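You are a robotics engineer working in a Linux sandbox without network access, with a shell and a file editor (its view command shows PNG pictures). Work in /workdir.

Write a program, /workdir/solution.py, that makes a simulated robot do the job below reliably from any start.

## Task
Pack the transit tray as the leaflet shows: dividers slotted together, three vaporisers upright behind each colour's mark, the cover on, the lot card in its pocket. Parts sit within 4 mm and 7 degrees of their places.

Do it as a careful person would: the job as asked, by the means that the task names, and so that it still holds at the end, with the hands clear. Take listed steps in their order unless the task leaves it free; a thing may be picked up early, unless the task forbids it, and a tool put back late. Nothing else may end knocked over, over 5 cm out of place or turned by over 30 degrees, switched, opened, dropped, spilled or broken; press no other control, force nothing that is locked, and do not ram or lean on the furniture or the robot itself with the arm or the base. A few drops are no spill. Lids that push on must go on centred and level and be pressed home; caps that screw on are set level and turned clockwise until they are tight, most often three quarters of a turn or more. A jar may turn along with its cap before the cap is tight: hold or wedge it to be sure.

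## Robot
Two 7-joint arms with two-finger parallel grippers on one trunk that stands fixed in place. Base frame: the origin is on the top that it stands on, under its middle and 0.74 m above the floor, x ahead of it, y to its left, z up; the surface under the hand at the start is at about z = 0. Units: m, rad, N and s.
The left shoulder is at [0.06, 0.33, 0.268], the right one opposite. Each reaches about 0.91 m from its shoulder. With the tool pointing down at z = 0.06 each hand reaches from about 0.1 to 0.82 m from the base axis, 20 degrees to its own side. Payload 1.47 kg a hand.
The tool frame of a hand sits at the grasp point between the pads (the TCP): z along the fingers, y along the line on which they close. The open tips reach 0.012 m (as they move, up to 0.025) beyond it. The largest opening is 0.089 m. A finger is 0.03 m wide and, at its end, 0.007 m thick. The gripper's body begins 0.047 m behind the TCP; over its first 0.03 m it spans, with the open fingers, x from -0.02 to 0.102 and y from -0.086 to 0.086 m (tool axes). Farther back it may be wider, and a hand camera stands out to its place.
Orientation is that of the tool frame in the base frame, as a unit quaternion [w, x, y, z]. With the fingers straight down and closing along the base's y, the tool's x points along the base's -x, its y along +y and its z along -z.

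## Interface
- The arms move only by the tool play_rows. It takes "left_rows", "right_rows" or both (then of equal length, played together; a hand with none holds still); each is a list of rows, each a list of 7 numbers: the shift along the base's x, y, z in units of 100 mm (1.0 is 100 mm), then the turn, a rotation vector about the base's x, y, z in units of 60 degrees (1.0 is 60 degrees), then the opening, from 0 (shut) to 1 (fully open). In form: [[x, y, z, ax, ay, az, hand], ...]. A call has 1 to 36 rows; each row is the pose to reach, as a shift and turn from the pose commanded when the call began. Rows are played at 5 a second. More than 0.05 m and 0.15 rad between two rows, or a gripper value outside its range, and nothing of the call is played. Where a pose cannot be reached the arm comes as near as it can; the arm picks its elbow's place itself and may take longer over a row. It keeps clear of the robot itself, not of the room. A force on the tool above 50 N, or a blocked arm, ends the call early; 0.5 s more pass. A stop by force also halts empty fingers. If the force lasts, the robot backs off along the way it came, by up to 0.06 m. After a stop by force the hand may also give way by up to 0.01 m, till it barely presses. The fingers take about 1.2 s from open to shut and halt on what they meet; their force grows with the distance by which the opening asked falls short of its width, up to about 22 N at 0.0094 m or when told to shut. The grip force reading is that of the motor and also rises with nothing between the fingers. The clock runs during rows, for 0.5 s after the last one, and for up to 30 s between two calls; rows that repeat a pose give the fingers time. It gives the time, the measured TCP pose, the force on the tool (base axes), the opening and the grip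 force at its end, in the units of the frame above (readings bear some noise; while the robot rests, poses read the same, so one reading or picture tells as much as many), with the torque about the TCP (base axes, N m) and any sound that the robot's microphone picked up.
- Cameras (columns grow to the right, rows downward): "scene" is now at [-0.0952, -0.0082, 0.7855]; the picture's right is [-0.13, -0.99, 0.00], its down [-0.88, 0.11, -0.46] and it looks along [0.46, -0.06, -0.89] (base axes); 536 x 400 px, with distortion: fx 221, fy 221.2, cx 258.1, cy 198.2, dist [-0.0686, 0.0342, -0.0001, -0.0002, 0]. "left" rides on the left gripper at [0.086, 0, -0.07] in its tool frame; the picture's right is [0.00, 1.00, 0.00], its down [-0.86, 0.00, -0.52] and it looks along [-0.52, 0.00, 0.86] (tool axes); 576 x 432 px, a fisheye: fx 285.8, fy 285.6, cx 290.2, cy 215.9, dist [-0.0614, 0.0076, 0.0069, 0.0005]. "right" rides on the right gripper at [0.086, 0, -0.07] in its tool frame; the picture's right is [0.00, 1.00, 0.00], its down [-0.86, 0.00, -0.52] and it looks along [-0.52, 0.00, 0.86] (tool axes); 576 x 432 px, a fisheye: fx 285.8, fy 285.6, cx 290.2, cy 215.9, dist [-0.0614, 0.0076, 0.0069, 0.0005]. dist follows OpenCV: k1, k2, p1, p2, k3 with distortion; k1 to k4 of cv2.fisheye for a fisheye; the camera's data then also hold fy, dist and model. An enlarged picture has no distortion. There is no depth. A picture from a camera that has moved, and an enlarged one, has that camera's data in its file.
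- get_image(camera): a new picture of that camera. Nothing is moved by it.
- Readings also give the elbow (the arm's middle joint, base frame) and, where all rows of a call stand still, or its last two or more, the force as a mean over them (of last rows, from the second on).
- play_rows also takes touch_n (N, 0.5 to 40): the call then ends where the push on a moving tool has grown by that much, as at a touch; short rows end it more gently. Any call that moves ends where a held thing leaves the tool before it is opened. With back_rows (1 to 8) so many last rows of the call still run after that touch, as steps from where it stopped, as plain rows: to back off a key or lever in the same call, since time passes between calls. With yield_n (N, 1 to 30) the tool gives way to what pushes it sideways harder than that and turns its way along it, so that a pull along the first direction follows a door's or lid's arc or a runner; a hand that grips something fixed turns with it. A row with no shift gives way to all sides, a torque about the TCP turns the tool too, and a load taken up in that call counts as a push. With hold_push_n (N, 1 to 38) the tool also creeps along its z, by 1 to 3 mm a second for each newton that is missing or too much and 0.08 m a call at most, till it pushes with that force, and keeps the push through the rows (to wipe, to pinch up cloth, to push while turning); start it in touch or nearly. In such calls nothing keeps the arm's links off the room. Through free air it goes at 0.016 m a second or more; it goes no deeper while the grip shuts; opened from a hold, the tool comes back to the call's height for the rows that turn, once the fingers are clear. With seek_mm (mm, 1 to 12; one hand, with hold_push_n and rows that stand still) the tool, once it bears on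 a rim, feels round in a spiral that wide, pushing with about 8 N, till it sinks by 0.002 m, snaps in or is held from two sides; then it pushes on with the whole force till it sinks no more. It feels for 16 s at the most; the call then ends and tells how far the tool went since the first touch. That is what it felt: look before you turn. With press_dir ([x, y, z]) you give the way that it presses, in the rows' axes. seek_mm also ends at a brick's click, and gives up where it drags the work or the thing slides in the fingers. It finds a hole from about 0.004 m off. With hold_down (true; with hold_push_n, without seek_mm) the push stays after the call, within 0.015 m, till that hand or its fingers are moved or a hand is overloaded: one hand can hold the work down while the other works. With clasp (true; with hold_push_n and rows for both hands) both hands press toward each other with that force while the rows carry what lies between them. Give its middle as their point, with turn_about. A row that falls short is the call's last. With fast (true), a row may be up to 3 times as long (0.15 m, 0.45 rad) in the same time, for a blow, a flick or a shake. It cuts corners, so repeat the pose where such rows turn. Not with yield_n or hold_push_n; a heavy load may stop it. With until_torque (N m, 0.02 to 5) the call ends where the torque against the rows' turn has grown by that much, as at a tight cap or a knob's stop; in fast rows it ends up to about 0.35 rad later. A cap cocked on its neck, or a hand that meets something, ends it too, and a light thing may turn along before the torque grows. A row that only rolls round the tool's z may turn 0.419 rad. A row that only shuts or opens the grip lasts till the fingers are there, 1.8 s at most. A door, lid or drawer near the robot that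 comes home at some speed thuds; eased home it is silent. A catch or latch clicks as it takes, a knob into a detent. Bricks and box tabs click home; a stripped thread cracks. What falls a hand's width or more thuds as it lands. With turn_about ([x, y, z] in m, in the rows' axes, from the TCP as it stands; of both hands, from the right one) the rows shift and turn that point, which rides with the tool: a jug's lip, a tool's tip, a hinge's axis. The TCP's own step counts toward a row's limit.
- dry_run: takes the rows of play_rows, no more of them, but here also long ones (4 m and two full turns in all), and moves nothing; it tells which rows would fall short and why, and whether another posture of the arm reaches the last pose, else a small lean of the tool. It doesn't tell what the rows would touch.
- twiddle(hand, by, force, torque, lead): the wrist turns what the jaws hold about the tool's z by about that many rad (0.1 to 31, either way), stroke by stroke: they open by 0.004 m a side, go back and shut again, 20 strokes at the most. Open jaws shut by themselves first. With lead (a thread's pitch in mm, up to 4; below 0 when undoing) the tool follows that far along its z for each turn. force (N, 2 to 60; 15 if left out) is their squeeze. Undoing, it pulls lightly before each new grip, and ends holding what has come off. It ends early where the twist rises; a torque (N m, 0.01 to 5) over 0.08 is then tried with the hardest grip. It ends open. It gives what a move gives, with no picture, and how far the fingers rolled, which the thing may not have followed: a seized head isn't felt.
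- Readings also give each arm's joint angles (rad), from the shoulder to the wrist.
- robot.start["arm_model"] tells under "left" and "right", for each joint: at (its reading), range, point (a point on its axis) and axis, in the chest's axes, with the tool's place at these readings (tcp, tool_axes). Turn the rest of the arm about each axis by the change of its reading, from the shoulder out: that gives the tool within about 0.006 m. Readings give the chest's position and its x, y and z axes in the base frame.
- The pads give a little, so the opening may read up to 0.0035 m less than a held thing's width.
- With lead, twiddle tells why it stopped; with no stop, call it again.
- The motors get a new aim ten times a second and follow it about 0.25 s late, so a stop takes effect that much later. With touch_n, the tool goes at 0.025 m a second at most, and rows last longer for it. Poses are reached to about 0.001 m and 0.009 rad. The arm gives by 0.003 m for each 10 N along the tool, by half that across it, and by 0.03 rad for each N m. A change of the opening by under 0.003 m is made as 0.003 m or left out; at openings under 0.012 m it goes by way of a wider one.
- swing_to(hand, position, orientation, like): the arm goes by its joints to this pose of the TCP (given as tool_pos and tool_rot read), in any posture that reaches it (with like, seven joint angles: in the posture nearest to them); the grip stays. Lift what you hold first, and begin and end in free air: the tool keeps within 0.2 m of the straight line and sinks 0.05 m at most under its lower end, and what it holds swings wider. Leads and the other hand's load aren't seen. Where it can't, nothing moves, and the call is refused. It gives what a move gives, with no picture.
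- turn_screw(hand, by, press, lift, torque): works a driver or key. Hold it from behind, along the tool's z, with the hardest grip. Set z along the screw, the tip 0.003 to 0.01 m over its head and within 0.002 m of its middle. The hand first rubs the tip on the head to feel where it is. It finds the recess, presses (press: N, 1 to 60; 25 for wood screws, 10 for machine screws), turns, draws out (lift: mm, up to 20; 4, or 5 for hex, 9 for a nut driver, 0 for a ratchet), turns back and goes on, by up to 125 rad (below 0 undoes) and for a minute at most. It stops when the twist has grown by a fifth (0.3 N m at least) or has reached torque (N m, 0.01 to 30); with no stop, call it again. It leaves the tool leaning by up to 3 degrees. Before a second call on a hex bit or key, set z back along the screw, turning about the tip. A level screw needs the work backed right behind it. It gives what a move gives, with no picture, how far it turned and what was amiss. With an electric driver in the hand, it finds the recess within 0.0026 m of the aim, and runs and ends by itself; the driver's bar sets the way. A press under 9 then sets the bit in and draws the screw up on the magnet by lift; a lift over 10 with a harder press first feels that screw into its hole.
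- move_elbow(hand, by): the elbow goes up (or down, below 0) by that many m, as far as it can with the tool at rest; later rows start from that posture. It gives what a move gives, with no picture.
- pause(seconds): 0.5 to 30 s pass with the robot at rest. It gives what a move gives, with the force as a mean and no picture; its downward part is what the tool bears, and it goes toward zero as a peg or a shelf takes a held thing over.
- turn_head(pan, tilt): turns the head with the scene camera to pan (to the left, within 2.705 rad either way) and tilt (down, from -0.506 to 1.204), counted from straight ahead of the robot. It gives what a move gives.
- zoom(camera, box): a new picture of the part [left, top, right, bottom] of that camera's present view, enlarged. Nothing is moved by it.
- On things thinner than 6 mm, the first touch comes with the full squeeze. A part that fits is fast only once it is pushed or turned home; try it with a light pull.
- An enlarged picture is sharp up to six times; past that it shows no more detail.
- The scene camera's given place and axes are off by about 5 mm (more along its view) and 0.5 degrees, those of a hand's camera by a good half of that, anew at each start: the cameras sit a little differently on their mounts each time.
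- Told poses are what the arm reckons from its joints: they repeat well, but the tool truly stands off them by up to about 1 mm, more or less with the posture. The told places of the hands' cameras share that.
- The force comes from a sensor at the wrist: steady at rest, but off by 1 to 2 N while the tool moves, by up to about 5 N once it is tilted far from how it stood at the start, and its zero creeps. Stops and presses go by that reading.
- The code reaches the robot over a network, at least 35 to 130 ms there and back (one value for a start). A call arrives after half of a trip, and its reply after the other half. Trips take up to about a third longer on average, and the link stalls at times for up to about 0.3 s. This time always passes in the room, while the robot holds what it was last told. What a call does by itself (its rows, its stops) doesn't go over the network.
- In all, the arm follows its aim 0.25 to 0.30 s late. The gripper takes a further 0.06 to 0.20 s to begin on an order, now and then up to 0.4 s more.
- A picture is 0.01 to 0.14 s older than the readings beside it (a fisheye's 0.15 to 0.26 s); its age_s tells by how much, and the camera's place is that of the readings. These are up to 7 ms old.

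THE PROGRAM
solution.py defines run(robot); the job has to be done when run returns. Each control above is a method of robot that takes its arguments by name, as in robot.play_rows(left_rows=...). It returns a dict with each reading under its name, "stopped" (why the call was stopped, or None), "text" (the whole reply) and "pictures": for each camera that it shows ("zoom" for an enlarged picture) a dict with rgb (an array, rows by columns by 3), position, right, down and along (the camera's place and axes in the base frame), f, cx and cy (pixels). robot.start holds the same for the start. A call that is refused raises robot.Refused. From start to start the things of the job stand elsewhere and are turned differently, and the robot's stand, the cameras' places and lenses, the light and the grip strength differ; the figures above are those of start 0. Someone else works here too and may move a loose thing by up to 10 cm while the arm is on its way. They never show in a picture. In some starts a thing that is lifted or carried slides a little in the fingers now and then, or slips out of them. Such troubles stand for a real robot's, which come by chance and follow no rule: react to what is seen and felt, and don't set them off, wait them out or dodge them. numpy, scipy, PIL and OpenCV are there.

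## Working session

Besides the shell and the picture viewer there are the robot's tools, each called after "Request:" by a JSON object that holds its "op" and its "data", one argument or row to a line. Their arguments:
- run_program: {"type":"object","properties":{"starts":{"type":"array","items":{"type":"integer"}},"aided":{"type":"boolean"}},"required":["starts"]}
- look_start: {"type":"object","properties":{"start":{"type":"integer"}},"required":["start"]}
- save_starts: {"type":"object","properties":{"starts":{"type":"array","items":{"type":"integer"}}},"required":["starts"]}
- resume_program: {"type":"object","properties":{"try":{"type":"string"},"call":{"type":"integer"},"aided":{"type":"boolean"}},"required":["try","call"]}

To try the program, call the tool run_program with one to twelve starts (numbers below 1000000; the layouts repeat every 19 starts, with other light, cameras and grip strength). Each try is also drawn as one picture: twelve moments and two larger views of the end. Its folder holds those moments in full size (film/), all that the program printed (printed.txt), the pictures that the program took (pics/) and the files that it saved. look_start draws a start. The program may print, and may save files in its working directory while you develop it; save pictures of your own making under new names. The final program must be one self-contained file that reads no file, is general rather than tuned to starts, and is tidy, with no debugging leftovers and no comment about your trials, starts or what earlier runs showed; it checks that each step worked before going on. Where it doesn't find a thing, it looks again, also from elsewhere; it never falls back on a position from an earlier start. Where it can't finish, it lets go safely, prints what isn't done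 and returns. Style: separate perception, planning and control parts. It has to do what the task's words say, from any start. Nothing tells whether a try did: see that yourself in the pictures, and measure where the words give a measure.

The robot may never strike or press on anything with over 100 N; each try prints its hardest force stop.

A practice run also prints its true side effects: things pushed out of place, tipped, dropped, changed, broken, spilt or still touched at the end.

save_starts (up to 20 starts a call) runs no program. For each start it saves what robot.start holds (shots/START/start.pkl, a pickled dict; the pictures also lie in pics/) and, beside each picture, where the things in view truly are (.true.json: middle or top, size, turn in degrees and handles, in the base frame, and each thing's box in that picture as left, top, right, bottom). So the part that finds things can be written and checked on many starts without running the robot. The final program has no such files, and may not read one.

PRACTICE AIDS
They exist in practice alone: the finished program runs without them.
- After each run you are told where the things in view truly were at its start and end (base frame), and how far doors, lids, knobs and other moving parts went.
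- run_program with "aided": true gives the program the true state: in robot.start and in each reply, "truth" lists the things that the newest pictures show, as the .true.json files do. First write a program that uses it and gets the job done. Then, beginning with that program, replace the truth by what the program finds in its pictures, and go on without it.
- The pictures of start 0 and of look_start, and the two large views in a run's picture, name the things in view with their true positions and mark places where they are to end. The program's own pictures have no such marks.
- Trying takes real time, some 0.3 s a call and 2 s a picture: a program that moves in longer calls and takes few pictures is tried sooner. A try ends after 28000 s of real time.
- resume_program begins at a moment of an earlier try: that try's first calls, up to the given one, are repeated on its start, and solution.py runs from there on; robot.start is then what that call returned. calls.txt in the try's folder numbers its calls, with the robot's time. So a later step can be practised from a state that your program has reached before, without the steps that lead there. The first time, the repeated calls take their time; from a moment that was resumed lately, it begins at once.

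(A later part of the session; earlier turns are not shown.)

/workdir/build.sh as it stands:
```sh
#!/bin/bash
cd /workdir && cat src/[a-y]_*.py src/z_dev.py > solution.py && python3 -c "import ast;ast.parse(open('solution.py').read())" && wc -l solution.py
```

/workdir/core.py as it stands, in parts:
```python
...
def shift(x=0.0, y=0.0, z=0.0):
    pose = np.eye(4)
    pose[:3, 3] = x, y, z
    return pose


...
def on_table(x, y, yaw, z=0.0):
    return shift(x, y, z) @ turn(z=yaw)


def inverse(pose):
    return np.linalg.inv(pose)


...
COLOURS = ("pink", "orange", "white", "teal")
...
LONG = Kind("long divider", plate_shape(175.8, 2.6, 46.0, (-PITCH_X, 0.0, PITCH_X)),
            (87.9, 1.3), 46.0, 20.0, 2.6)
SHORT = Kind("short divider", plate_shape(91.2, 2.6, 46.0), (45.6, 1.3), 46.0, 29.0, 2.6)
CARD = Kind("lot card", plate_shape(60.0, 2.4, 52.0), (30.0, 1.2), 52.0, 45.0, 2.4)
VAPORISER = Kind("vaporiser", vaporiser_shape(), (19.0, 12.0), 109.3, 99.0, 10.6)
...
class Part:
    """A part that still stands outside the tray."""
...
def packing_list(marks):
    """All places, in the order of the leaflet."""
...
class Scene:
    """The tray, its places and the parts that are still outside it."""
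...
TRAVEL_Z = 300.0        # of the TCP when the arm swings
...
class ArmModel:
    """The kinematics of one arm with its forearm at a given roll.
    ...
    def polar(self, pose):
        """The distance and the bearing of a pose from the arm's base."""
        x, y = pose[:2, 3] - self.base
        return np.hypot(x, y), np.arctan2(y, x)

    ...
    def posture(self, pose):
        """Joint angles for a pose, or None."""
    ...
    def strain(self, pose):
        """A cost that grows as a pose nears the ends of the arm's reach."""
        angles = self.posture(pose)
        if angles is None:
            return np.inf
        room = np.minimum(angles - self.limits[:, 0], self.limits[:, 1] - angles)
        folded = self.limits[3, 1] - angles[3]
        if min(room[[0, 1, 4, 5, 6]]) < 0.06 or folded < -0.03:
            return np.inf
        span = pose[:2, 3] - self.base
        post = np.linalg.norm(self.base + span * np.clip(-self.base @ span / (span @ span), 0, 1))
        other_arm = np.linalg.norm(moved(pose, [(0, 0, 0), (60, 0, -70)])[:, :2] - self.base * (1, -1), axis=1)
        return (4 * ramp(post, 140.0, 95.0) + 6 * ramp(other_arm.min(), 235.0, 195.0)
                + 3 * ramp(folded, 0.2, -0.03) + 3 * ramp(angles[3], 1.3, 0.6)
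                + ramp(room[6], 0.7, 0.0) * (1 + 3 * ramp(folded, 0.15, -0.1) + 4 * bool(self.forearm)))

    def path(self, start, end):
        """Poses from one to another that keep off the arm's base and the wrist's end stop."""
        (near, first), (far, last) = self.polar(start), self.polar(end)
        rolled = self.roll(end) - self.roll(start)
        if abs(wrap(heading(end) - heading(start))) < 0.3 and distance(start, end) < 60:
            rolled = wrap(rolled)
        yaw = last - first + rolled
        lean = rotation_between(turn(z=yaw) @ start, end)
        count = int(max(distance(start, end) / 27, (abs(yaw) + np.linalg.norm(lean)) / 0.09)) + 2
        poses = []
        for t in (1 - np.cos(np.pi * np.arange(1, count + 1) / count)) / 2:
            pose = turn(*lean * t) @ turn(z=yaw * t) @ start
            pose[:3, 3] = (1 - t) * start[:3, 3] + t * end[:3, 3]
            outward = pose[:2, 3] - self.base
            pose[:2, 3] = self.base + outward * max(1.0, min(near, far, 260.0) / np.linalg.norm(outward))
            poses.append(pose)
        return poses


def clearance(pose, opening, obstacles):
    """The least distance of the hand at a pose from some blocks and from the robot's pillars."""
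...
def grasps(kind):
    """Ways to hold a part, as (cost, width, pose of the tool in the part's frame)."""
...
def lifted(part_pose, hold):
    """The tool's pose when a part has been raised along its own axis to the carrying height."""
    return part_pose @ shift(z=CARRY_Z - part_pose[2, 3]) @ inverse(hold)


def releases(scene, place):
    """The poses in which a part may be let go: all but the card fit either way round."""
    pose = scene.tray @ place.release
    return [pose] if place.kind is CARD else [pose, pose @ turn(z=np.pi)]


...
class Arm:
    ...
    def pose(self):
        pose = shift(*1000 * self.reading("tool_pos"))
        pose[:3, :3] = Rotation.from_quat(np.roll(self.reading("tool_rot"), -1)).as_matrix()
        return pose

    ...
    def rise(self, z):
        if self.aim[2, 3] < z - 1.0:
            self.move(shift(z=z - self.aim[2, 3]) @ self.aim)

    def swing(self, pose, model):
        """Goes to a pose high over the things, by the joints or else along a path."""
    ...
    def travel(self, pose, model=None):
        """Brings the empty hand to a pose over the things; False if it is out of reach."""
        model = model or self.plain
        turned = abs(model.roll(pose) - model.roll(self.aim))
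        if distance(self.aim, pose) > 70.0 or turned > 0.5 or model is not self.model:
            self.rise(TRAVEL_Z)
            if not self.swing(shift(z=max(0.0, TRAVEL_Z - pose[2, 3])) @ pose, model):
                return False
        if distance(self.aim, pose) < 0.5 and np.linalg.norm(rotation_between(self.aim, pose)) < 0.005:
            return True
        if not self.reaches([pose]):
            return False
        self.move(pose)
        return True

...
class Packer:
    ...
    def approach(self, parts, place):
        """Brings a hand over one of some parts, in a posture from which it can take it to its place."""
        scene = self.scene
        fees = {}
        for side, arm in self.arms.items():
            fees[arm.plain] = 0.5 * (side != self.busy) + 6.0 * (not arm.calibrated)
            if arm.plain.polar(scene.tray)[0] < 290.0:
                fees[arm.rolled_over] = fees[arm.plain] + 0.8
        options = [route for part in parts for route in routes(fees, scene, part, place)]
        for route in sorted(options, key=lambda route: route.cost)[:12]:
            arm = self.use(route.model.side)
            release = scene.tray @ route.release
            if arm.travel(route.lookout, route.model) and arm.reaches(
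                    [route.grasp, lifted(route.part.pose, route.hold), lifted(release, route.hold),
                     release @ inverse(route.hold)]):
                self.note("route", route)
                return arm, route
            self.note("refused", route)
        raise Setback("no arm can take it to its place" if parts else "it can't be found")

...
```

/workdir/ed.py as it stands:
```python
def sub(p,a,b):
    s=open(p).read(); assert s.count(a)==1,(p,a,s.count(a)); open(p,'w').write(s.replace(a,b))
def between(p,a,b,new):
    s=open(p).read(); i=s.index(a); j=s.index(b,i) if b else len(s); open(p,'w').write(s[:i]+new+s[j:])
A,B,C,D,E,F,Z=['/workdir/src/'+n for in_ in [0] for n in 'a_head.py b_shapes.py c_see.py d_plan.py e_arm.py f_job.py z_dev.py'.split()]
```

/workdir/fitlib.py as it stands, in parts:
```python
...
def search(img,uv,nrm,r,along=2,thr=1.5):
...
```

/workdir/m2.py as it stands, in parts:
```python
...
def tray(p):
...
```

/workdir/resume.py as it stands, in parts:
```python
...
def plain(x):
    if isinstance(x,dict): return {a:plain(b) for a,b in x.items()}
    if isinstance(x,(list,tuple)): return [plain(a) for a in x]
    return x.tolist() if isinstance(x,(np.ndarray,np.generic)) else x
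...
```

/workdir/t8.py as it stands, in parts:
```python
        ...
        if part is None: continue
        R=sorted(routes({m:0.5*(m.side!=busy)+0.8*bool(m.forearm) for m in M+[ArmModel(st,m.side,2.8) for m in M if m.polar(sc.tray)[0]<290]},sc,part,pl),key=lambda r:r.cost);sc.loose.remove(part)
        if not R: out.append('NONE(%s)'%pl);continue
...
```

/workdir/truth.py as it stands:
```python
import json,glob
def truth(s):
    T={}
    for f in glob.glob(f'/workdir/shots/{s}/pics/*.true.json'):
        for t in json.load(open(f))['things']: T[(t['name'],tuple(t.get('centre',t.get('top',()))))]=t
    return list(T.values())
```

```bash
cd /workdir && cat > t20.py <<'EOF'
from dev import *
from truth import truth
def scene_of(s):
    T=truth(s);sc=Scene();K={k.name:k for k in(LONG,SHORT,CARD,VAPORISER)}
    for t in T:
        p=on_table(t['centre'][0]*1e3,t['centre'][1]*1e3,np.radians(t['yaw']))
        if 'tray' in t['name']: sc.tray=p@shift(-7)
        elif 'vapor' in t['name']: sc.loose.append(Part(VAPORISER,p,t['name'].split()[0]))
        elif t['name'] in K: sc.loose.append(Part(K[t['name']],shift(z=3.9)@p))
    sc.loose.sort(key=lambda p:p.pose[0,3]);sc.places=packing_list(COLOURS);return sc
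if __name__=='__main__':
  for s,ip,k in ((15,4,4),(15,3,3),(9,18,5),(1,18,5)):
    st=pickle.load(open(f'shots/{s}/start.pkl','rb'));sc=scene_of(s);pl=sc.places[ip];part=[p for p in sc.loose if p.kind is not VAPORISER][k]
    print('==',s,pl)
    for m in [ArmModel(st,'right'),ArmModel(st,'right',2.8),ArmModel(st,'left')]:
        for c,w,g in grasps(part.kind):
            print(m.side,m.forearm,'grasp',m.posture(part.pose@g),'%.1f %.1f'%(m.strain(part.pose@g),m.strain(lifted(part.pose,inverse(g)))))
            for r in releases(sc,pl)[:1]: print('       rel',m.posture(r@g),'%.1f %.1f'%(m.strain(r@g),m.strain(lifted(r,inverse(g)))),'clear %.0f'%clearance(r@g,w,[]))
EOF
python3 t20.py | cut -c1-130
```

```text
== 15 short divider
right 0.0 grasp [0.26 0.13 0.   2.44 0.   0.57 1.57] 0.0 0.0
       rel [-0.   -1.02  0.    3.23  0.    0.93  0.28] inf 0.0 clear 62
right 0.0 grasp [ 0.26  0.13  0.    2.44  0.    0.57 -1.57] 0.0 0.0
       rel [-0.   -1.02  0.    3.23  0.    0.93 -2.86] inf 0.7 clear 12
right 2.8 grasp [ 3.08 -0.58 -2.68  1.83  2.8  -0.81 -1.26] inf 0.0
       rel [ 0.91 -0.29 -0.75  2.77  2.8  -0.62 -2.4 ] 0.3 0.0 clear 62
right 2.8 grasp [ 3.08 -0.58 -2.68  1.83  2.8  -0.81  1.88] inf 0.0
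       rel [ 0.91 -0.29 -0.75  2.77  2.8  -0.62  0.75] 0.0 0.0 clear 12
left 0.0 grasp [ 0.94  0.94  0.    1.12  0.    1.08 -0.37] 0.8 1.7
       rel [1.31 0.92 0.   1.1  0.   1.12 1.03] 6.8 7.8 clear 62
left 0.0 grasp [0.94 0.94 0.   1.12 0.   1.08 2.77] 1.4 2.3
       rel [ 1.31  0.92  0.    1.1   0.    1.12 -2.11] 6.8 7.8 clear 12
== 15 short divider
right 0.0 grasp [0.26 0.07 0.   2.53 0.   0.55 1.57] 0.0 0.0
       rel [ 0.39 -0.7   0.    3.11  0.    0.73  0.67] 2.0 0.0 clear 100
right 0.0 grasp [ 0.26  0.07  0.    2.53  0.    0.55 -1.57] 0.0 0.0
       rel [ 0.39 -0.7   0.    3.11  0.    0.73 -2.47] 2.3 0.2 clear 76
right 2.8 grasp [ 3.04 -0.51 -2.65  1.94  2.8  -0.77 -1.25] inf 0.0
       rel [ 1.72 -0.21 -1.18  2.63  2.8  -0.62 -2.04] 0.0 0.0 clear 100
right 2.8 grasp [ 3.04 -0.51 -2.65  1.94  2.8  -0.77  1.9 ] inf 0.0
       rel [ 1.72 -0.21 -1.18  2.63  2.8  -0.62  1.1 ] 0.0 0.0 clear 76
left 0.0 grasp [ 0.97  0.9   0.    1.19  0.    1.05 -0.34] 0.5 1.3
       rel [1.24 0.64 0.   1.59 0.   0.91 0.96] 3.1 3.1 clear 100
left 0.0 grasp [0.97 0.9  0.   1.19 0.   1.05 2.81] 1.1 2.0
       rel [ 1.24  0.64  0.    1.59  0.    0.91 -2.18] 6.0 6.0 clear 76
== 9 lot card
right 0.0 grasp [ 0.59  0.24  0.    2.23 -0.    0.67  2.16] 0.0 0.0
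       rel [ 0.6  -1.14  0.    3.3   0.24  0.83  0.61] inf 0.8 clear 50
right 0.0 grasp [ 0.59  0.24  0.    2.23  0.    0.67 -0.99] 0.0 0.0
       rel [ 0.6  -1.14  0.    3.3   0.24  0.83 -2.53] inf 1.3 clear 50
right 2.8 grasp [ 3.46 -0.72 -2.71  1.54  2.8  -0.96 -0.72] inf inf
       rel [ 1.49 -0.46 -0.75  2.81  2.8  -0.51 -1.94] 0.0 0.0 clear 50
right 2.8 grasp [ 3.46 -0.72 -2.71  1.54  2.8  -0.96  2.42] inf inf
       rel [ 1.49 -0.46 -0.75  2.81  2.8  -0.51  1.2 ] 0.0 0.0 clear 50
left 0.0 grasp [ 0.8   0.49  0.    1.85  0.    0.8  -0.78] 0.0 0.0
       rel [ 1.33  0.57  0.    1.65 -0.1   1.15  1.23] 5.0 6.0 clear 50
left 0.0 grasp [0.8  0.49 0.   1.85 0.   0.8  2.37] 0.0 0.0
       rel [ 1.33  0.57  0.    1.65 -0.1   1.15 -1.91] 6.0 6.0 clear 50
== 1 lot card
right 0.0 grasp [0.59 0.24 0.   2.23 0.   0.67 2.16] 0.0 0.0
       rel [ 0.75 -0.97  0.    3.26  0.23  0.67  0.77] inf 0.8 clear 62
right 0.0 grasp [ 0.59  0.24  0.    2.23  0.    0.67 -0.99] 0.0 0.0
       rel [ 0.75 -0.97  0.    3.26  0.23  0.67 -2.37] inf 0.9 clear 62
right 2.8 grasp [ 3.46 -0.72 -2.71  1.54  2.8  -0.96 -0.72] inf inf
       rel [ 1.62 -0.4  -0.76  2.77  2.8  -0.48 -1.79] 0.0 0.0 clear 62
right 2.8 grasp [ 3.46 -0.72 -2.71  1.54  2.8  -0.96  2.42] inf inf
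       rel [ 1.62 -0.4  -0.76  2.77  2.8  -0.48  1.35] 0.0 0.0 clear 62
left 0.0 grasp [ 0.8   0.49  0.    1.85 -0.    0.8  -0.78] 0.0 0.0
       rel [ 1.33  0.49  0.    1.79 -0.12  1.09  1.2 ] 2.2 5.8 clear 62
left 0.0 grasp [ 0.8   0.49  0.    1.85 -0.    0.8   2.37] 0.0 0.0
       rel [ 1.33  0.49  0.    1.78 -0.12  1.09 -1.94] 6.0 6.0 clear 62
```

```bash
cd /workdir && python3 - <<'EOF'
from ed import *
sub(D,"if min(room[[0, 1, 4, 5, 6]]) < 0.06","if min(room[[1, 4, 5, 6]]) < 0.06")
sub(F,"if arm.plain.polar(scene.tray)[0] < 290.0:","if arm.plain.polar(scene.tray @ place.seat)[0] < 280.0:")
sub(E,'''            self.rise(TRAVEL_Z)
            if not self.swing(shift(z=max(0.0, TRAVEL_Z - pose[2, 3])) @ pose, model):
''','''            self.rise(TRAVEL_Z)
            if not self.swing(model.overhead(pose), model):
''')
sub(D,'''    def path(self, start, end):''','''    def overhead(self, pose):
        """The pose at the travelling height that the arm swings to on its way to another."""
        beyond = max(0.0, 1.0 - 380.0 / self.polar(pose)[0]) * bool(self.forearm)
        return shift(*beyond * (self.base - pose[:2, 3]), max(0.0, TRAVEL_Z - pose[2, 3])) @ pose

    def path(self, start, end):''')
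p='/workdir/t8.py'
sub(p,"m.polar(sc.tray)[0]<290","m.polar(sc.tray@pl.seat)[0]<280")
EOF
python3 t8.py | cut -d'|' -f1
```

```text
0 r0.0 r0.0 r0.1 r0.1 r0.1 l2.0p14 l0.0 l0.3 l0.5 l0.3 l0.1 l0.0 l0.1 l0.1 l0.9 
1 r0.0 r0.1 r0.1 r0.1 r0.1 l1.7 l0.0 l0.1 l1.0p14 l0.0 l0.0 l0.5 l0.0 l0.0 R1.4 
2 r0.0 r0.0 r0.1 r0.2 r0.2 l1.3 l0.0 l0.3 l0.0 l1.0p14 l0.3 l1.2 l0.1 l0.3 l0.2 
3 r0.1 r0.1 r0.0 l0.6 l0.2 l3.3p26 r1.5 l2.3 l0.3 l0.3 l0.0 l0.0 l0.0 l0.0 l0.5 
4 r0.0 r0.0 r0.1 r0.1 r0.1 l3.0p26 l0.1 l0.1 l0.6 l1.0p14 l0.1 l1.6p14 l0.0 l0.0 R1.4 
5 r0.0 r0.0 r0.1 r0.1 r0.2 l1.7 l0.1 l0.1 l0.0 l0.0 l0.1 l0.1 l0.1 l0.1 l0.3 
6 R0.8 R0.8 R1.0 R0.9 R0.9 r0.0 r0.0 r0.8 R0.9 r0.1 r1.1p14 R0.9 r0.2 R0.8 R1.1 
7 r0.0 r0.0 r0.1 r0.1 r0.1 l1.4 l0.0 l0.3 l1.0p14 l0.1 l0.1 l0.2 l0.2 l0.0 l0.4 
8 r0.0 r0.0 r0.2 r0.1 r0.2 r0.4 r0.0 l0.6 l0.1 l0.1 l0.1 l0.1 l0.1 l0.1 l0.6 
9 r0.0 r0.0 r0.1 r0.1 r0.1 l1.4 l0.3 l0.1 r3.4p14 l1.4 l0.1 l0.3 l0.0 r0.5 R0.9 
10 r0.0 r0.0 r0.1 r0.1 r0.2 l0.6 l0.1 l0.1 l0.5 l0.0 l0.1 l0.0 l0.0 l0.1 r0.8 
11 r0.0 r0.0 r0.1 r0.1 r0.1 l3.5 l0.7 l0.1 l0.1 l0.5 l0.2 l0.0 l0.0 l0.0 R2.7 
12 r0.0 r0.0 r0.1 r0.1 r0.1 l2.1p14 l0.0 l0.1 l0.0 l0.1 l0.1 l1.1p14 l0.0 l0.0 l0.3 
13 R0.8 R0.8 R0.9 R0.9 R0.9 r0.3 r0.6 r1.6 R0.9 r0.2 r1.2p14 R0.9 r0.7 R0.8 R1.0 
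14 R0.8 R0.8 R0.9 R1.0 R0.9 R1.0 r0.8 r2.6p26 R0.9 R0.9 R1.0 R0.9 r0.8 R0.9 r0.3 
15 R0.8 R0.9 R0.9 R0.9 R1.3 r1.4 r0.0 r1.3 R0.8 r0.5 r1.2p14 R0.9 R0.8 R0.8 R1.6 
16 r0.0 r0.0 r0.1 r0.1 r0.1 l2.6p26 l0.1 l0.1 l0.5 l2.1p26 l0.1 l0.6 l0.1 l0.1 l0.2 
17 R0.8 R0.8 R0.9 R0.9 R1.0 l1.9 l0.5 r1.1 r2.4p26 r0.1 R1.0 r0.7 r0.1 R0.8 r0.8 
18 r0.0 r0.0 r0.2 r0.1 r0.2 l1.6p14 l0.1 l0.1 l0.0 l0.0 l0.1 l0.2 l0.0 l0.1 r1.5 
```

```bash
cd /workdir && ./build.sh && cat > summ.py <<'EOF'
import sys,glob,re
for d in sorted(glob.glob(f'/workdir/runs/{sys.argv[1]}_start*'),key=lambda d:int(d.split('start')[1])):
    try: L=open(d+'/log.txt').read().split('\n')
    except OSError: print(d,'no log');continue
    n=sum('=====' in l for l in L);s=int(d.split('start')[1])
    print(f'== {s} (L{s%19}) places {n}',[l for l in L if l][-1][:60])
    cur=''
    for l in L:
        if '=====' in l: cur=l.split('===== ')[1]
        if re.search('SETBACK|Error|SOUND|SHORT|STOP',l) and not re.search(r'lowered|STOP play_rows stopped in row \d+ \(\w+ hand\): the held',l): print('    ',cur[:14],re.sub(r'\s+',' ',l)[:130])
EOF
```

```text
1693 solution.py
```

Request:
{"op": "run_program", "data": {
  "starts": [38,39,41,42,44,47,49,51,52,53,54,55],
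  "aided": true
}}

```text
start 38: the program ran to its end; ended at 1004 s after 627 calls; force stops 0; side effects: none; picture: runs/015_start38/film.png
truly, at the start (base frame, m): transit tray middle [0.286, -0.068, 0.019], turned -86.0 degrees; long divider middle [0.379, -0.056, 0.027], turned -91.0 degrees; long divider middle [0.403, -0.057, 0.027], turned -91.0 degrees; short divider middle [0.427, -0.057, 0.027], turned -91.0 degrees; short divider middle [0.451, -0.057, 0.027], turned -91.0 degrees; short divider middle [0.475, -0.057, 0.027], turned -91.0 degrees; lot card middle [0.499, -0.058, 0.03], turned -91.0 degrees; pink vaporiser middle [0.5, 0.184, 0.055], turned -63.0 degrees; pink vaporiser middle [0.354, 0.175, 0.055], turned -67.0 degrees; pink vaporiser middle [0.12, 0.176, 0.055], turned -114.0 degrees; orange vaporiser middle [0.431, 0.159, 0.055], turned -120.0 degrees; orange vaporiser middle [0.13, 0.044, 0.055], turned -59.0 degrees; orange vaporiser middle [0.127, 0.111, 0.055], turned 14.0 degrees; white vaporiser middle [0.217, 0.146, 0.055], turned -90.0 degrees; white vaporiser middle [0.492, 0.028, 0.055], turned -108.0 degrees; white vaporiser middle [0.473, 0.094, 0.055], turned -88.0 degrees
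truly, at the end (base frame, m): transit tray middle [0.283, -0.071, 0.019], turned -86.0 degrees; long divider middle [0.297, -0.063, 0.027], turned -86.0 degrees; long divider middle [0.269, -0.066, 0.027], turned -86.0 degrees; short divider middle [0.283, -0.064, 0.027], turned -176.0 degrees; short divider middle [0.28, -0.022, 0.027], turned -176.0 degrees; short divider middle [0.286, -0.106, 0.027], turned -176.0 degrees; lot card middle [0.498, -0.058, 0.03], turned -91.0 degrees; pink vaporiser middle [0.306, 0.001, 0.059], turned 94.0 degrees; pink vaporiser middle [0.278, -0.001, 0.059], turned -86.0 degrees; pink vaporiser middle [0.25, -0.003, 0.059], turned -86.0 degrees; orange vaporiser middle [0.281, -0.043, 0.059], turned -85.0 degrees; orange vaporiser middle [0.31, -0.041, 0.059], turned -86.0 degrees; orange vaporiser middle [0.253, -0.046, 0.059], turned 94.0 degrees; white vaporiser middle [0.284, -0.086, 0.059], turned -86.0 degrees; white vaporiser middle [0.257, -0.088, 0.059], turned -86.0 degrees; white vaporiser middle [0.313, -0.084, 0.059], turned -86.0 degrees
teal vaporiser: the left arm was held up: stopped in row 20 (left hand): the held thing left the tool; the commanded pose is now the measured one
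teal vaporiser: it can't be found
teal vaporiser: it can't be found
teal vaporiser: it can't be found
not done: teal vaporiser

start 39: the program ran to its end; ended at 1332 s after 802 calls; force stops 0; side effects: none; picture: runs/015_start39/film.png
truly, at the start (base frame, m): transit tray middle [0.227, -0.054, 0.019], turned -101.0 degrees; long divider middle [0.332, -0.07, 0.027], turned -90.0 degrees; long divider middle [0.356, -0.07, 0.027], turned -90.0 degrees; short divider middle [0.38, -0.07, 0.027], turned -90.0 degrees; short divider middle [0.404, -0.07, 0.027], turned -90.0 degrees; short divider middle [0.428, -0.07, 0.027], turned -90.0 degrees; lot card middle [0.452, -0.07, 0.03], turned -90.0 degrees; pink vaporiser middle [0.403, 0.273, 0.055], turned -90.0 degrees; pink vaporiser middle [0.309, 0.175, 0.055], turned -96.0 degrees; pink vaporiser middle [0.083, 0.121, 0.055], turned -129.0 degrees; orange vaporiser middle [0.433, 0.101, 0.055], turned -61.0 degrees; orange vaporiser middle [0.202, 0.099, 0.055], turned -71.0 degrees; orange vaporiser middle [0.14, 0.168, 0.055], turned -87.0 degrees; white vaporiser middle [0.232, 0.18, 0.055], turned -94.0 degrees; white vaporiser middle [0.392, 0.027, 0.055], turned -77.0 degrees; white vaporiser middle [0.303, 0.117, 0.055], turned -96.0 degrees
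truly, at the end (base frame, m): transit tray middle [0.235, -0.059, 0.019], turned -103.0 degrees; long divider middle [0.251, -0.056, 0.027], turned -103.0 degrees; long divider middle [0.223, -0.049, 0.027], turned -104.0 degrees; short divider middle [0.237, -0.052, 0.027], turned -14.0 degrees; short divider middle [0.247, -0.011, 0.027], turned 167.0 degrees; short divider middle [0.227, -0.093, 0.027], turned 166.0 degrees; lot card middle [0.213, -0.152, 0.03], turned -13.0 degrees; pink vaporiser middle [0.28, 0.003, 0.059], turned -103.0 degrees; pink vaporiser middle [0.251, 0.01, 0.059], turned -104.0 degrees; pink vaporiser middle [0.224, 0.017, 0.059], turned -104.0 degrees; orange vaporiser middle [0.242, -0.033, 0.059], turned -103.0 degrees; orange vaporiser middle [0.27, -0.039, 0.059], turned -103.0 degrees; orange vaporiser middle [0.214, -0.025, 0.059], turned -104.0 degrees; white vaporiser middle [0.205, -0.067, 0.059], turned -104.0 degrees; white vaporiser middle [0.232, -0.073, 0.059], turned -104.0 degrees; white vaporiser middle [0.26, -0.081, 0.059], turned -104.0 degrees
short divider: it does not go in

start 41: the program ran to its end; ended at 1065 s after 717 calls; force stops 0; side effects: none; picture: runs/015_start41/film.png
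truly, at the start (base frame, m): transit tray middle [0.241, -0.108, 0.019], turned 60.0 degrees; long divider middle [0.377, -0.137, 0.027], turned -80.0 degrees; long divider middle [0.4, -0.133, 0.027], turned -80.0 degrees; short divider middle [0.424, -0.128, 0.027], turned -80.0 degrees; short divider middle [0.447, -0.124, 0.027], turned -80.0 degrees; short divider middle [0.471, -0.12, 0.027], turned -80.0 degrees; lot card middle [0.495, -0.115, 0.03], turned -80.0 degrees; pink vaporiser middle [0.448, 0.269, 0.055], turned -124.0 degrees; pink vaporiser middle [0.367, 0.17, 0.055], turned -72.0 degrees; pink vaporiser middle [0.186, 0.211, 0.055], turned -117.0 degrees; orange vaporiser middle [0.434, 0.184, 0.055], turned -96.0 degrees; orange vaporiser middle [0.188, 0.12, 0.055], turned -74.0 degrees; orange vaporiser middle [0.22, 0.045, 0.055], turned -74.0 degrees; white vaporiser middle [0.27, 0.161, 0.055], turned -111.0 degrees; white vaporiser middle [0.357, 0.101, 0.055], turned -83.0 degrees; white vaporiser middle [0.407, 0.053, 0.055], turned -99.0 degrees
truly, at the end (base frame, m): transit tray middle [0.251, -0.118, 0.019], turned 64.0 degrees; long divider middle [0.235, -0.119, 0.031], turned -117.0 degrees; long divider middle [0.261, -0.131, 0.031], turned -117.0 degrees; short divider middle [0.248, -0.125, 0.03], turned -26.0 degrees; short divider middle [0.229, -0.163, 0.028], turned -26.0 degrees; short divider middle [0.47, -0.12, 0.027], turned -79.0 degrees; lot card middle [0.494, -0.115, 0.03], turned -79.0 degrees; pink vaporiser middle [0.448, 0.269, 0.055], turned -124.0 degrees; pink vaporiser middle [0.367, 0.17, 0.055], turned -72.0 degrees; pink vaporiser middle [0.186, 0.211, 0.055], turned -117.0 degrees; orange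 vaporiser middle [0.434, 0.184, 0.055], turned -96.0 degrees; orange vaporiser middle [0.188, 0.12, 0.055], turned -74.0 degrees; orange vaporiser middle [0.22, 0.045, 0.055], turned -74.0 degrees; white vaporiser middle [0.27, 0.161, 0.055], turned -111.0 degrees; white vaporiser middle [0.357, 0.101, 0.055], turned -83.0 degrees; white vaporiser middle [0.407, 0.053, 0.055], turned -99.0 degrees
short divider: it does not go in
short divider: it does not go in
short divider: it does not go in
short divider: no arm can take it to its place
short divider: no arm can take it to its place
short divider: no arm can take it to its place
not done: short divider

start 42: the program ran to its end; ended at 1220 s after 725 calls; force stops 0; side effects: none; picture: runs/015_start42/film.png
truly, at the start (base frame, m): transit tray middle [0.229, -0.043, 0.019], turned -93.0 degrees; long divider middle [0.327, -0.05, 0.027], turned -89.0 degrees; long divider middle [0.351, -0.049, 0.027], turned -89.0 degrees; short divider middle [0.375, -0.049, 0.027], turned -89.0 degrees; short divider middle [0.399, -0.049, 0.027], turned -89.0 degrees; short divider middle [0.423, -0.048, 0.027], turned -89.0 degrees; lot card middle [0.447, -0.048, 0.03], turned -89.0 degrees; pink vaporiser middle [0.388, 0.277, 0.055], turned 102.0 degrees; pink vaporiser middle [0.302, 0.22, 0.055], turned -90.0 degrees; pink vaporiser middle [0.118, 0.246, 0.055], turned -96.0 degrees; orange vaporiser middle [0.427, 0.09, 0.055], turned -121.0 degrees; orange vaporiser middle [0.095, 0.094, 0.055], turned -99.0 degrees; orange vaporiser middle [0.095, 0.15, 0.055], turned -96.0 degrees; white vaporiser middle [0.203, 0.226, 0.055], turned -95.0 degrees; white vaporiser middle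 [0.21, 0.125, 0.055], turned -85.0 degrees; white vaporiser middle [0.357, 0.115, 0.055], turned -60.0 degrees
truly, at the end (base frame, m): transit tray middle [0.229, -0.046, 0.019], turned -93.0 degrees; long divider middle [0.243, -0.04, 0.027], turned -93.0 degrees; long divider middle [0.215, -0.039, 0.027], turned -93.0 degrees; short divider middle [0.229, -0.039, 0.027], turned 177.0 degrees; short divider middle [0.232, 0.003, 0.027], turned 177.0 degrees; short divider middle [0.227, -0.082, 0.027], turned 177.0 degrees; lot card middle [0.446, -0.047, 0.03], turned -89.0 degrees; pink vaporiser middle [0.261, 0.022, 0.059], turned 87.0 degrees; pink vaporiser middle [0.233, 0.024, 0.059], turned -93.0 degrees; pink vaporiser middle [0.205, 0.025, 0.059], turned -93.0 degrees; orange vaporiser middle [0.231, -0.019, 0.059], turned -93.0 degrees; orange vaporiser middle [0.26, -0.02, 0.059], turned -93.0 degrees; orange vaporiser middle [0.203, -0.018, 0.059], turned -93.0 degrees; white vaporiser middle [0.201, -0.06, 0.059], turned -93.0 degrees; white vaporiser middle [0.257, -0.063, 0.059], turned -92.0 degrees; white vaporiser middle [0.229, -0.061, 0.059], turned -93.0 degrees
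short divider: it does not go in
lot card: the right arm was held up: None
lot card: the right arm was held up: None
lot card: the right arm was held up: None
lot card: the right arm was held up: None
not done: lot card
<run_path>.Setback: the right arm was held up: None

start 44: the program ran to its end; ended at 1371 s after 850 calls; force stops 0; side effects: none; picture: runs/015_start44/film.png
truly, at the start (base frame, m): transit tray middle [0.26, -0.264, 0.019], turned -92.0 degrees; long divider middle [0.356, -0.257, 0.027], turned -97.0 degrees; long divider middle [0.38, -0.26, 0.027], turned -97.0 degrees; short divider middle [0.404, -0.263, 0.027], turned -97.0 degrees; short divider middle [0.428, -0.266, 0.027], turned -97.0 degrees; short divider middle [0.452, -0.269, 0.027], turned -97.0 degrees; lot card middle [0.475, -0.272, 0.03], turned -97.0 degrees; pink vaporiser middle [0.491, 0.031, 0.055], turned -105.0 degrees; pink vaporiser middle [0.351, -0.048, 0.055], turned -92.0 degrees; pink vaporiser middle [0.158, -0.102, 0.055], turned -68.0 degrees; orange vaporiser middle [0.419, -0.016, 0.055], turned -122.0 degrees; orange vaporiser middle [0.167, -0.158, 0.055], turned -88.0 degrees; orange vaporiser middle [0.222, -0.031, 0.055], turned -86.0 degrees; white vaporiser middle [0.216, -0.12, 0.055], turned -94.0 degrees; white vaporiser middle [0.436, -0.171, 0.055], turned -80.0 degrees; white vaporiser middle [0.425, -0.082, 0.055], turned -75.0 degrees
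truly, at the end (base frame, m): transit tray middle [0.264, -0.265, 0.019], turned -93.0 degrees; long divider middle [0.278, -0.259, 0.027], turned -93.0 degrees; long divider middle [0.25, -0.258, 0.027], turned -93.0 degrees; short divider middle [0.264, -0.258, 0.027], turned -3.0 degrees; short divider middle [0.266, -0.216, 0.027], turned -3.0 degrees; short divider middle [0.262, -0.3, 0.027], turned 177.0 degrees; lot card middle [0.474, -0.273, 0.03], turned -98.0 degrees; pink vaporiser middle [0.238, -0.193, 0.059], turned -93.0 degrees; pink vaporiser middle [0.295, -0.196, 0.059], turned -93.0 degrees; pink vaporiser middle [0.267, -0.195, 0.059], turned -93.0 degrees; orange vaporiser middle [0.294, -0.238, 0.059], turned -93.0 degrees; orange vaporiser middle [0.238, -0.235, 0.059], turned -93.0 degrees; orange vaporiser middle [0.265, -0.237, 0.059], turned -93.0 degrees; white vaporiser middle [0.235, -0.278, 0.059], turned -93.0 degrees; white vaporiser middle [0.263, -0.279, 0.059], turned -93.0 degrees; white vaporiser middle [0.29, -0.281, 0.059], turned -93.0 degrees
orange vaporiser: the right arm was held up: stopped in row 6 (right hand): the held thing left the tool; the commanded pose is now the measured one
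orange vaporiser: the right arm was held up: stopped in row 6 (right hand): the held thing left the tool; the commanded pose is now the measured one
cover: the fingers missed it
lot card: no arm can take it to its place
lot card: no arm can take it to its place
lot card: no arm can take it to its place
lot card: no arm can take it to its place
not done: lot card

start 47: the program ran to its end; ended at 1393 s after 865 calls; force stops 0; side effects: none; picture: runs/015_start47/film.png
truly, at the start (base frame, m): transit tray middle [0.224, -0.08, 0.019], turned -99.0 degrees; long divider middle [0.332, -0.07, 0.027], turned -90.0 degrees; long divider middle [0.356, -0.07, 0.027], turned -90.0 degrees; short divider middle [0.38, -0.07, 0.027], turned -90.0 degrees; short divider middle [0.404, -0.07, 0.027], turned -90.0 degrees; short divider middle [0.428, -0.07, 0.027], turned -90.0 degrees; lot card middle [0.452, -0.07, 0.03], turned -90.0 degrees; pink vaporiser middle [0.442, 0.252, 0.055], turned -78.0 degrees; pink vaporiser middle [0.303, 0.17, 0.055], turned -96.0 degrees; pink vaporiser middle [0.109, 0.118, 0.055], turned -82.0 degrees; orange vaporiser middle [0.454, 0.157, 0.055], turned -102.0 degrees; orange vaporiser middle [0.115, -0.017, 0.055], turned -76.0 degrees; orange vaporiser middle [0.166, 0.141, 0.055], turned -120.0 degrees; white vaporiser middle [0.254, 0.177, 0.055], turned -85.0 degrees; white vaporiser middle [0.299, 0.079, 0.055], turned -79.0 degrees; white vaporiser middle [0.373, 0.131, 0.055], turned -110.0 degrees
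truly, at the end (base frame, m): transit tray middle [0.225, -0.084, 0.019], turned -99.0 degrees; long divider middle [0.24, -0.079, 0.027], turned -99.0 degrees; long divider middle [0.212, -0.075, 0.027], turned -99.0 degrees; short divider middle [0.226, -0.077, 0.027], turned 171.0 degrees; short divider middle [0.233, -0.035, 0.027], turned 171.0 degrees; short divider middle [0.219, -0.118, 0.027], turned 171.0 degrees; lot card middle [0.209, -0.179, 0.03], turned -9.0 degrees; pink vaporiser middle [0.235, -0.014, 0.059], turned -99.0 degrees; pink vaporiser middle [0.263, -0.02, 0.059], turned -99.0 degrees; pink vaporiser middle [0.207, -0.009, 0.059], turned -99.0 degrees; orange vaporiser middle [0.228, -0.057, 0.059], turned -99.0 degrees; orange vaporiser middle [0.202, -0.051, 0.059], turned -99.0 degrees; orange vaporiser middle [0.256, -0.062, 0.059], turned -99.0 degrees; white vaporiser middle [0.195, -0.093, 0.059], turned 81.0 degrees; white vaporiser middle [0.223, -0.099, 0.059], turned -99.0 degrees; white vaporiser middle [0.251, -0.102, 0.059], turned -99.0 degrees
short divider: it does not go in
orange vaporiser: it does not go in

start 49: the program ran to its end; ended at 550 s after 333 calls; force stops 0; side effects: none; picture: runs/015_start49/film.png
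truly, at the start (base frame, m): transit tray middle [0.282, -0.105, 0.019], turned -97.0 degrees; long divider middle [0.382, -0.07, 0.027], turned -90.0 degrees; long divider middle [0.406, -0.07, 0.027], turned -90.0 degrees; short divider middle [0.43, -0.07, 0.027], turned -90.0 degrees; short divider middle [0.454, -0.07, 0.027], turned -90.0 degrees; short divider middle [0.478, -0.07, 0.027], turned -90.0 degrees; lot card middle [0.502, -0.07, 0.03], turned -90.0 degrees; pink vaporiser middle [0.463, 0.257, 0.055], turned -125.0 degrees; pink vaporiser middle [0.365, 0.175, 0.055], turned -98.0 degrees; pink vaporiser middle [0.193, 0.261, 0.055], turned -111.0 degrees; orange vaporiser middle [0.476, 0.166, 0.055], turned -72.0 degrees; orange vaporiser middle [0.172, 0.027, 0.055], turned -55.0 degrees; orange vaporiser middle [0.239, 0.158, 0.055], turned -90.0 degrees; white vaporiser middle [0.197, 0.126, 0.055], turned -82.0 degrees; white vaporiser middle [0.375, 0.079, 0.055], turned -71.0 degrees; white vaporiser middle [0.314, 0.178, 0.055], turned -68.0 degrees
truly, at the end (base frame, m): transit tray middle [0.28, -0.107, 0.019], turned -97.0 degrees; long divider middle [0.295, -0.102, 0.027], turned -97.0 degrees; long divider middle [0.267, -0.099, 0.027], turned -97.0 degrees; short divider middle [0.281, -0.1, 0.027], turned 173.0 degrees; short divider middle [0.287, -0.058, 0.027], turned 173.0 degrees; short divider middle [0.477, -0.07, 0.027], turned -90.0 degrees; lot card middle [0.501, -0.07, 0.03], turned -90.0 degrees; pink vaporiser middle [0.463, 0.257, 0.055], turned -125.0 degrees; pink vaporiser middle [0.365, 0.175, 0.055], turned -98.0 degrees; pink vaporiser middle [0.193, 0.261, 0.055], turned -111.0 degrees; orange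 vaporiser middle [0.476, 0.166, 0.055], turned -72.0 degrees; orange vaporiser middle [0.172, 0.027, 0.055], turned -55.0 degrees; orange vaporiser middle [0.239, 0.158, 0.055], turned -90.0 degrees; white vaporiser middle [0.197, 0.126, 0.055], turned -82.0 degrees; white vaporiser middle [0.375, 0.079, 0.055], turned -71.0 degrees; white vaporiser middle [0.314, 0.178, 0.055], turned -68.0 degrees
short divider: the left arm was held up: stopped in row 6 (left hand): the held thing left the tool; the commanded pose is now the measured one
short divider: no arm can take it to its place
short divider: no arm can take it to its place
short divider: the fingers met something above it
not done: short divider

start 51: the program ran to its end; ended at 1391 s after 934 calls; force stops 0; side effects: none; picture: runs/015_start51/film.png
truly, at the start (base frame, m): transit tray middle [0.238, -0.25, 0.019], turned -87.0 degrees; long divider middle [0.372, -0.277, 0.027], turned -79.0 degrees; long divider middle [0.396, -0.272, 0.027], turned -79.0 degrees; short divider middle [0.419, -0.268, 0.027], turned -79.0 degrees; short divider middle [0.443, -0.263, 0.027], turned -79.0 degrees; short divider middle [0.467, -0.259, 0.027], turned -79.0 degrees; lot card middle [0.49, -0.254, 0.03], turned -79.0 degrees; pink vaporiser middle [0.512, 0.02, 0.055], turned -124.0 degrees; pink vaporiser middle [0.358, -0.025, 0.055], turned -80.0 degrees; pink vaporiser middle [0.253, 0.028, 0.055], turned -108.0 degrees; orange vaporiser middle [0.459, -0.027, 0.055], turned -104.0 degrees; orange vaporiser middle [0.227, -0.108, 0.055], turned -94.0 degrees; orange vaporiser middle [0.144, -0.049, 0.055], turned -107.0 degrees; white vaporiser middle [0.312, -0.019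, 0.055], turned -91.0 degrees; white vaporiser middle [0.354, -0.143, 0.055], turned -59.0 degrees; white vaporiser middle [0.43, -0.141, 0.055], turned -80.0 degrees
truly, at the end (base frame, m): transit tray middle [0.263, -0.249, 0.019], turned -94.0 degrees; long divider middle [0.277, -0.243, 0.027], turned -94.0 degrees; long divider middle [0.249, -0.242, 0.027], turned -94.0 degrees; short divider middle [0.263, -0.242, 0.027], turned -3.0 degrees; short divider middle [0.443, -0.266, 0.027], turned -79.0 degrees; short divider middle [0.466, -0.259, 0.027], turned -79.0 degrees; lot card middle [0.49, -0.254, 0.03], turned -79.0 degrees; pink vaporiser middle [0.512, 0.02, 0.055], turned -124.0 degrees; pink vaporiser middle [0.358, -0.025, 0.055], turned -80.0 degrees; pink vaporiser middle [0.253, 0.028, 0.055], turned -108.0 degrees; orange vaporiser middle [0.459, -0.027, 0.055], turned -104.0 degrees; orange vaporiser middle [0.227, -0.108, 0.055], turned -94.0 degrees; orange vaporiser middle [0.144, -0.049, 0.055], turned -107.0 degrees; white vaporiser middle [0.312, -0.019, 0.055], turned -91.0 degrees; white vaporiser middle [0.354, -0.143, 0.055], turned -59.0 degrees; white vaporiser middle [0.43, -0.141, 0.055], turned -80.0 degrees
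short divider: it does not go in
short divider: it does not go in
short divider: it does not go in
short divider: it does not go in
short divider: it does not go in
not done: short divider

start 52: the program ran to its end; ended at 1314 s after 799 calls; force stops 0; side effects: none; picture: runs/015_start52/film.png
truly, at the start (base frame, m): transit tray middle [0.242, -0.287, 0.019], turned -66.0 degrees; long divider middle [0.372, -0.29, 0.027], turned -90.0 degrees; long divider middle [0.396, -0.29, 0.027], turned -90.0 degrees; short divider middle [0.42, -0.29, 0.027], turned -90.0 degrees; short divider middle [0.444, -0.29, 0.027], turned -90.0 degrees; short divider middle [0.468, -0.29, 0.027], turned -90.0 degrees; lot card middle [0.492, -0.29, 0.03], turned -90.0 degrees; pink vaporiser middle [0.506, 0.007, 0.055], turned -111.0 degrees; pink vaporiser middle [0.378, -0.042, 0.055], turned -78.0 degrees; pink vaporiser middle [0.192, -0.046, 0.055], turned -130.0 degrees; orange vaporiser middle [0.471, -0.11, 0.055], turned -67.0 degrees; orange vaporiser middle [0.197, -0.116, 0.055], turned -116.0 degrees; orange vaporiser middle [0.253, -0.087, 0.055], turned -119.0 degrees; white vaporiser middle [0.308, -0.046, 0.055], turned -74.0 degrees; white vaporiser middle [0.451, -0.191, 0.055], turned -111.0 degrees; white vaporiser middle [0.409, -0.1, 0.055], turned -84.0 degrees
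truly, at the end (base frame, m): transit tray middle [0.244, -0.289, 0.019], turned -67.0 degrees; long divider middle [0.254, -0.277, 0.027], turned -67.0 degrees; long divider middle [0.228, -0.288, 0.027], turned -67.0 degrees; short divider middle [0.241, -0.282, 0.027], turned -157.0 degrees; short divider middle [0.224, -0.243, 0.027], turned 23.0 degrees; short divider middle [0.257, -0.322, 0.027], turned -157.0 degrees; lot card middle [0.282, -0.377, 0.03], turned 23.0 degrees; pink vaporiser middle [0.189, -0.234, 0.059], turned 113.0 degrees; pink vaporiser middle [0.217, -0.224, 0.059], turned -67.0 degrees; pink vaporiser middle [0.243, -0.212, 0.059], turned 113.0 degrees; orange vaporiser middle [0.258, -0.252, 0.059], turned -67.0 degrees; orange vaporiser middle [0.207, -0.274, 0.059], turned -67.0 degrees; orange vaporiser middle [0.233, -0.264, 0.059], turned -67.0 degrees; white vaporiser middle [0.277, -0.291, 0.059], turned -67.0 degrees; white vaporiser middle [0.223, -0.314, 0.059], turned -67.0 degrees; white vaporiser middle [0.249, -0.303, 0.059], turned -67.0 degrees
short divider: it does not go in

start 53: the program ran to its end; ended at 2054 s after 1300 calls; force stops 0; side effects: none; picture: runs/015_start53/film.png
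truly, at the start (base frame, m): transit tray middle [0.244, -0.296, 0.019], turned -106.0 degrees; long divider middle [0.37, -0.246, 0.027], turned -75.0 degrees; long divider middle [0.393, -0.24, 0.027], turned -75.0 degrees; short divider middle [0.416, -0.234, 0.027], turned -75.0 degrees; short divider middle [0.439, -0.227, 0.027], turned -75.0 degrees; short divider middle [0.462, -0.221, 0.027], turned -75.0 degrees; lot card middle [0.485, -0.215, 0.03], turned -75.0 degrees; pink vaporiser middle [0.452, 0.043, 0.055], turned -131.0 degrees; pink vaporiser middle [0.376, -0.036, 0.055], turned -84.0 degrees; pink vaporiser middle [0.138, 0.024, 0.055], turned -127.0 degrees; orange vaporiser middle [0.479, -0.084, 0.055], turned -66.0 degrees; orange vaporiser middle [0.216, -0.117, 0.055], turned -77.0 degrees; orange vaporiser middle [0.226, -0.026, 0.055], turned -88.0 degrees; white vaporiser middle [0.281, -0.042, 0.055], turned -100.0 degrees; white vaporiser middle [0.362, -0.11, 0.055], turned -69.0 degrees; white vaporiser middle [0.414, -0.115, 0.055], turned -83.0 degrees
truly, at the end (base frame, m): transit tray middle [0.26, -0.301, 0.019], turned -107.0 degrees; long divider middle [0.275, -0.298, 0.027], turned -107.0 degrees; long divider middle [0.248, -0.29, 0.027], turned -107.0 degrees; short divider middle [0.262, -0.294, 0.027], turned -17.0 degrees; short divider middle [0.274, -0.254, 0.027], turned -17.0 degrees; short divider middle [0.249, -0.334, 0.027], turned -17.0 degrees; lot card middle [0.23, -0.393, 0.03], turned -17.0 degrees; pink vaporiser middle [0.309, -0.242, 0.059], turned -108.0 degrees; pink vaporiser middle [0.281, -0.233, 0.059], turned -107.0 degrees; pink vaporiser middle [0.253, -0.224, 0.059], turned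 -107.0 degrees; orange vaporiser middle [0.296, -0.283, 0.059], turned -107.0 degrees; orange vaporiser middle [0.268, -0.275, 0.059], turned -107.0 degrees; orange vaporiser middle [0.241, -0.266, 0.059], turned -107.0 degrees; white vaporiser middle [0.228, -0.306, 0.059], turned -107.0 degrees; white vaporiser middle [0.283, -0.323, 0.059], turned -107.0 degrees; white vaporiser middle [0.255, -0.315, 0.059], turned -107.0 degrees
short divider: it does not go in
short divider: it does not go in
short divider: it does not go in
short divider: it does not go in

start 54: the program ran to its end; ended at 1015 s after 617 calls; force stops 0; side effects: none; picture: runs/015_start54/film.png
truly, at the start (base frame, m): transit tray middle [0.261, 0.048, 0.019], turned -88.0 degrees; long divider middle [0.359, -0.013, 0.027], turned -95.0 degrees; long divider middle [0.383, -0.015, 0.027], turned -95.0 degrees; short divider middle [0.407, -0.017, 0.027], turned -95.0 degrees; short divider middle [0.431, -0.019, 0.027], turned -95.0 degrees; short divider middle [0.455, -0.021, 0.027], turned -95.0 degrees; lot card middle [0.479, -0.024, 0.03], turned -95.0 degrees; pink vaporiser middle [0.349, 0.395, 0.055], turned -128.0 degrees; pink vaporiser middle [0.349, 0.255, 0.055], turned -86.0 degrees; pink vaporiser middle [0.237, 0.356, 0.055], turned -92.0 degrees; orange vaporiser middle [0.418, 0.321, 0.055], turned -90.0 degrees; orange vaporiser middle [0.167, 0.131, 0.055], turned -85.0 degrees; orange vaporiser middle [0.222, 0.276, 0.055], turned -121.0 degrees; white vaporiser middle [0.276, 0.273, 0.055], turned -75.0 degrees; white vaporiser middle [0.465, 0.091, 0.055], turned -72.0 degrees; white vaporiser middle [0.437, 0.198, 0.055],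 turned -122.0 degrees
truly, at the end (base frame, m): transit tray middle [0.26, 0.046, 0.019], turned -88.0 degrees; long divider middle [0.275, 0.053, 0.027], turned -88.0 degrees; long divider middle [0.246, 0.052, 0.027], turned -88.0 degrees; short divider middle [0.262, 0.01, 0.027], turned -178.0 degrees; lot card middle [0.263, -0.051, 0.03], turned 2.0 degrees; pink vaporiser middle [0.287, 0.118, 0.059], turned -88.0 degrees; pink vaporiser middle [0.258, 0.117, 0.059], turned -88.0 degrees; pink vaporiser middle [0.229, 0.116, 0.059], turned -88.0 degrees; orange vaporiser middle [0.26, 0.074, 0.059], turned -88.0 degrees; orange vaporiser middle [0.288, 0.075, 0.059], turned -88.0 degrees; orange vaporiser middle [0.232, 0.073, 0.059], turned 91.0 degrees; white vaporiser middle [0.233, 0.03, 0.059], turned -88.0 degrees; white vaporiser middle [0.262, 0.03, 0.059], turned -88.0 degrees; white vaporiser middle [0.29, 0.032, 0.059], turned -88.0 degrees; teal vaporiser middle [0.235, -0.012, 0.059], turned -88.0 degrees; teal vaporiser middle [0.264, -0.012, 0.059], turned -88.0 degrees

start 55: the program ran to its end; ended at 654 s after 426 calls; force stops 0; side effects: none; picture: runs/015_start55/film.png
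truly, at the start (base frame, m): transit tray middle [0.279, -0.306, 0.019], turned -98.0 degrees; long divider middle [0.382, -0.27, 0.027], turned -90.0 degrees; long divider middle [0.406, -0.27, 0.027], turned -90.0 degrees; short divider middle [0.43, -0.27, 0.027], turned -90.0 degrees; short divider middle [0.454, -0.27, 0.027], turned -90.0 degrees; short divider middle [0.478, -0.27, 0.027], turned -90.0 degrees; lot card middle [0.502, -0.27, 0.03], turned -90.0 degrees; pink vaporiser middle [0.497, -0.059, 0.055], turned -106.0 degrees; pink vaporiser middle [0.353, -0.047, 0.055], turned -77.0 degrees; pink vaporiser middle [0.124, 0.045, 0.055], turned -100.0 degrees; orange vaporiser middle [0.411, -0.025, 0.055], turned -119.0 degrees; orange vaporiser middle [0.104, -0.232, 0.055], turned -73.0 degrees; orange vaporiser middle [0.241, -0.071, 0.055], turned 175.0 degrees; white vaporiser middle [0.246, -0.151, 0.055], turned -52.0 degrees; white vaporiser middle [0.463, -0.171, 0.055], turned -87.0 degrees; white vaporiser middle [0.351, -0.11, 0.055], turned -105.0 degrees
truly, at the end (base frame, m): transit tray middle [0.286, -0.308, 0.019], turned -99.0 degrees; long divider middle [0.3, -0.304, 0.027], turned -99.0 degrees; long divider middle [0.272, -0.299, 0.027], turned -100.0 degrees; short divider middle [0.287, -0.301, 0.027], turned -9.0 degrees; short divider middle [0.454, -0.27, 0.027], turned -90.0 degrees; short divider middle [0.477, -0.27, 0.027], turned -90.0 degrees; lot card middle [0.501, -0.27, 0.03], turned -90.0 degrees; pink vaporiser middle [0.497, -0.059, 0.055], turned -106.0 degrees; pink vaporiser middle [0.353, -0.047, 0.055], turned -77.0 degrees; pink vaporiser middle [0.124, 0.045, 0.055], turned -100.0 degrees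; orange vaporiser middle [0.411, -0.025, 0.055], turned -119.0 degrees; orange vaporiser middle [0.104, -0.232, 0.055], turned -73.0 degrees; orange vaporiser middle [0.241, -0.071, 0.055], turned 175.0 degrees; white vaporiser middle [0.246, -0.151, 0.055], turned -52.0 degrees; white vaporiser middle [0.463, -0.171, 0.055], turned -87.0 degrees; white vaporiser middle [0.351, -0.11, 0.055], turned -105.0 degrees
short divider: it does not go in
short divider: no arm can take it to its place
short divider: no arm can take it to its place
short divider: no arm can take it to its place
not done: short divider
```

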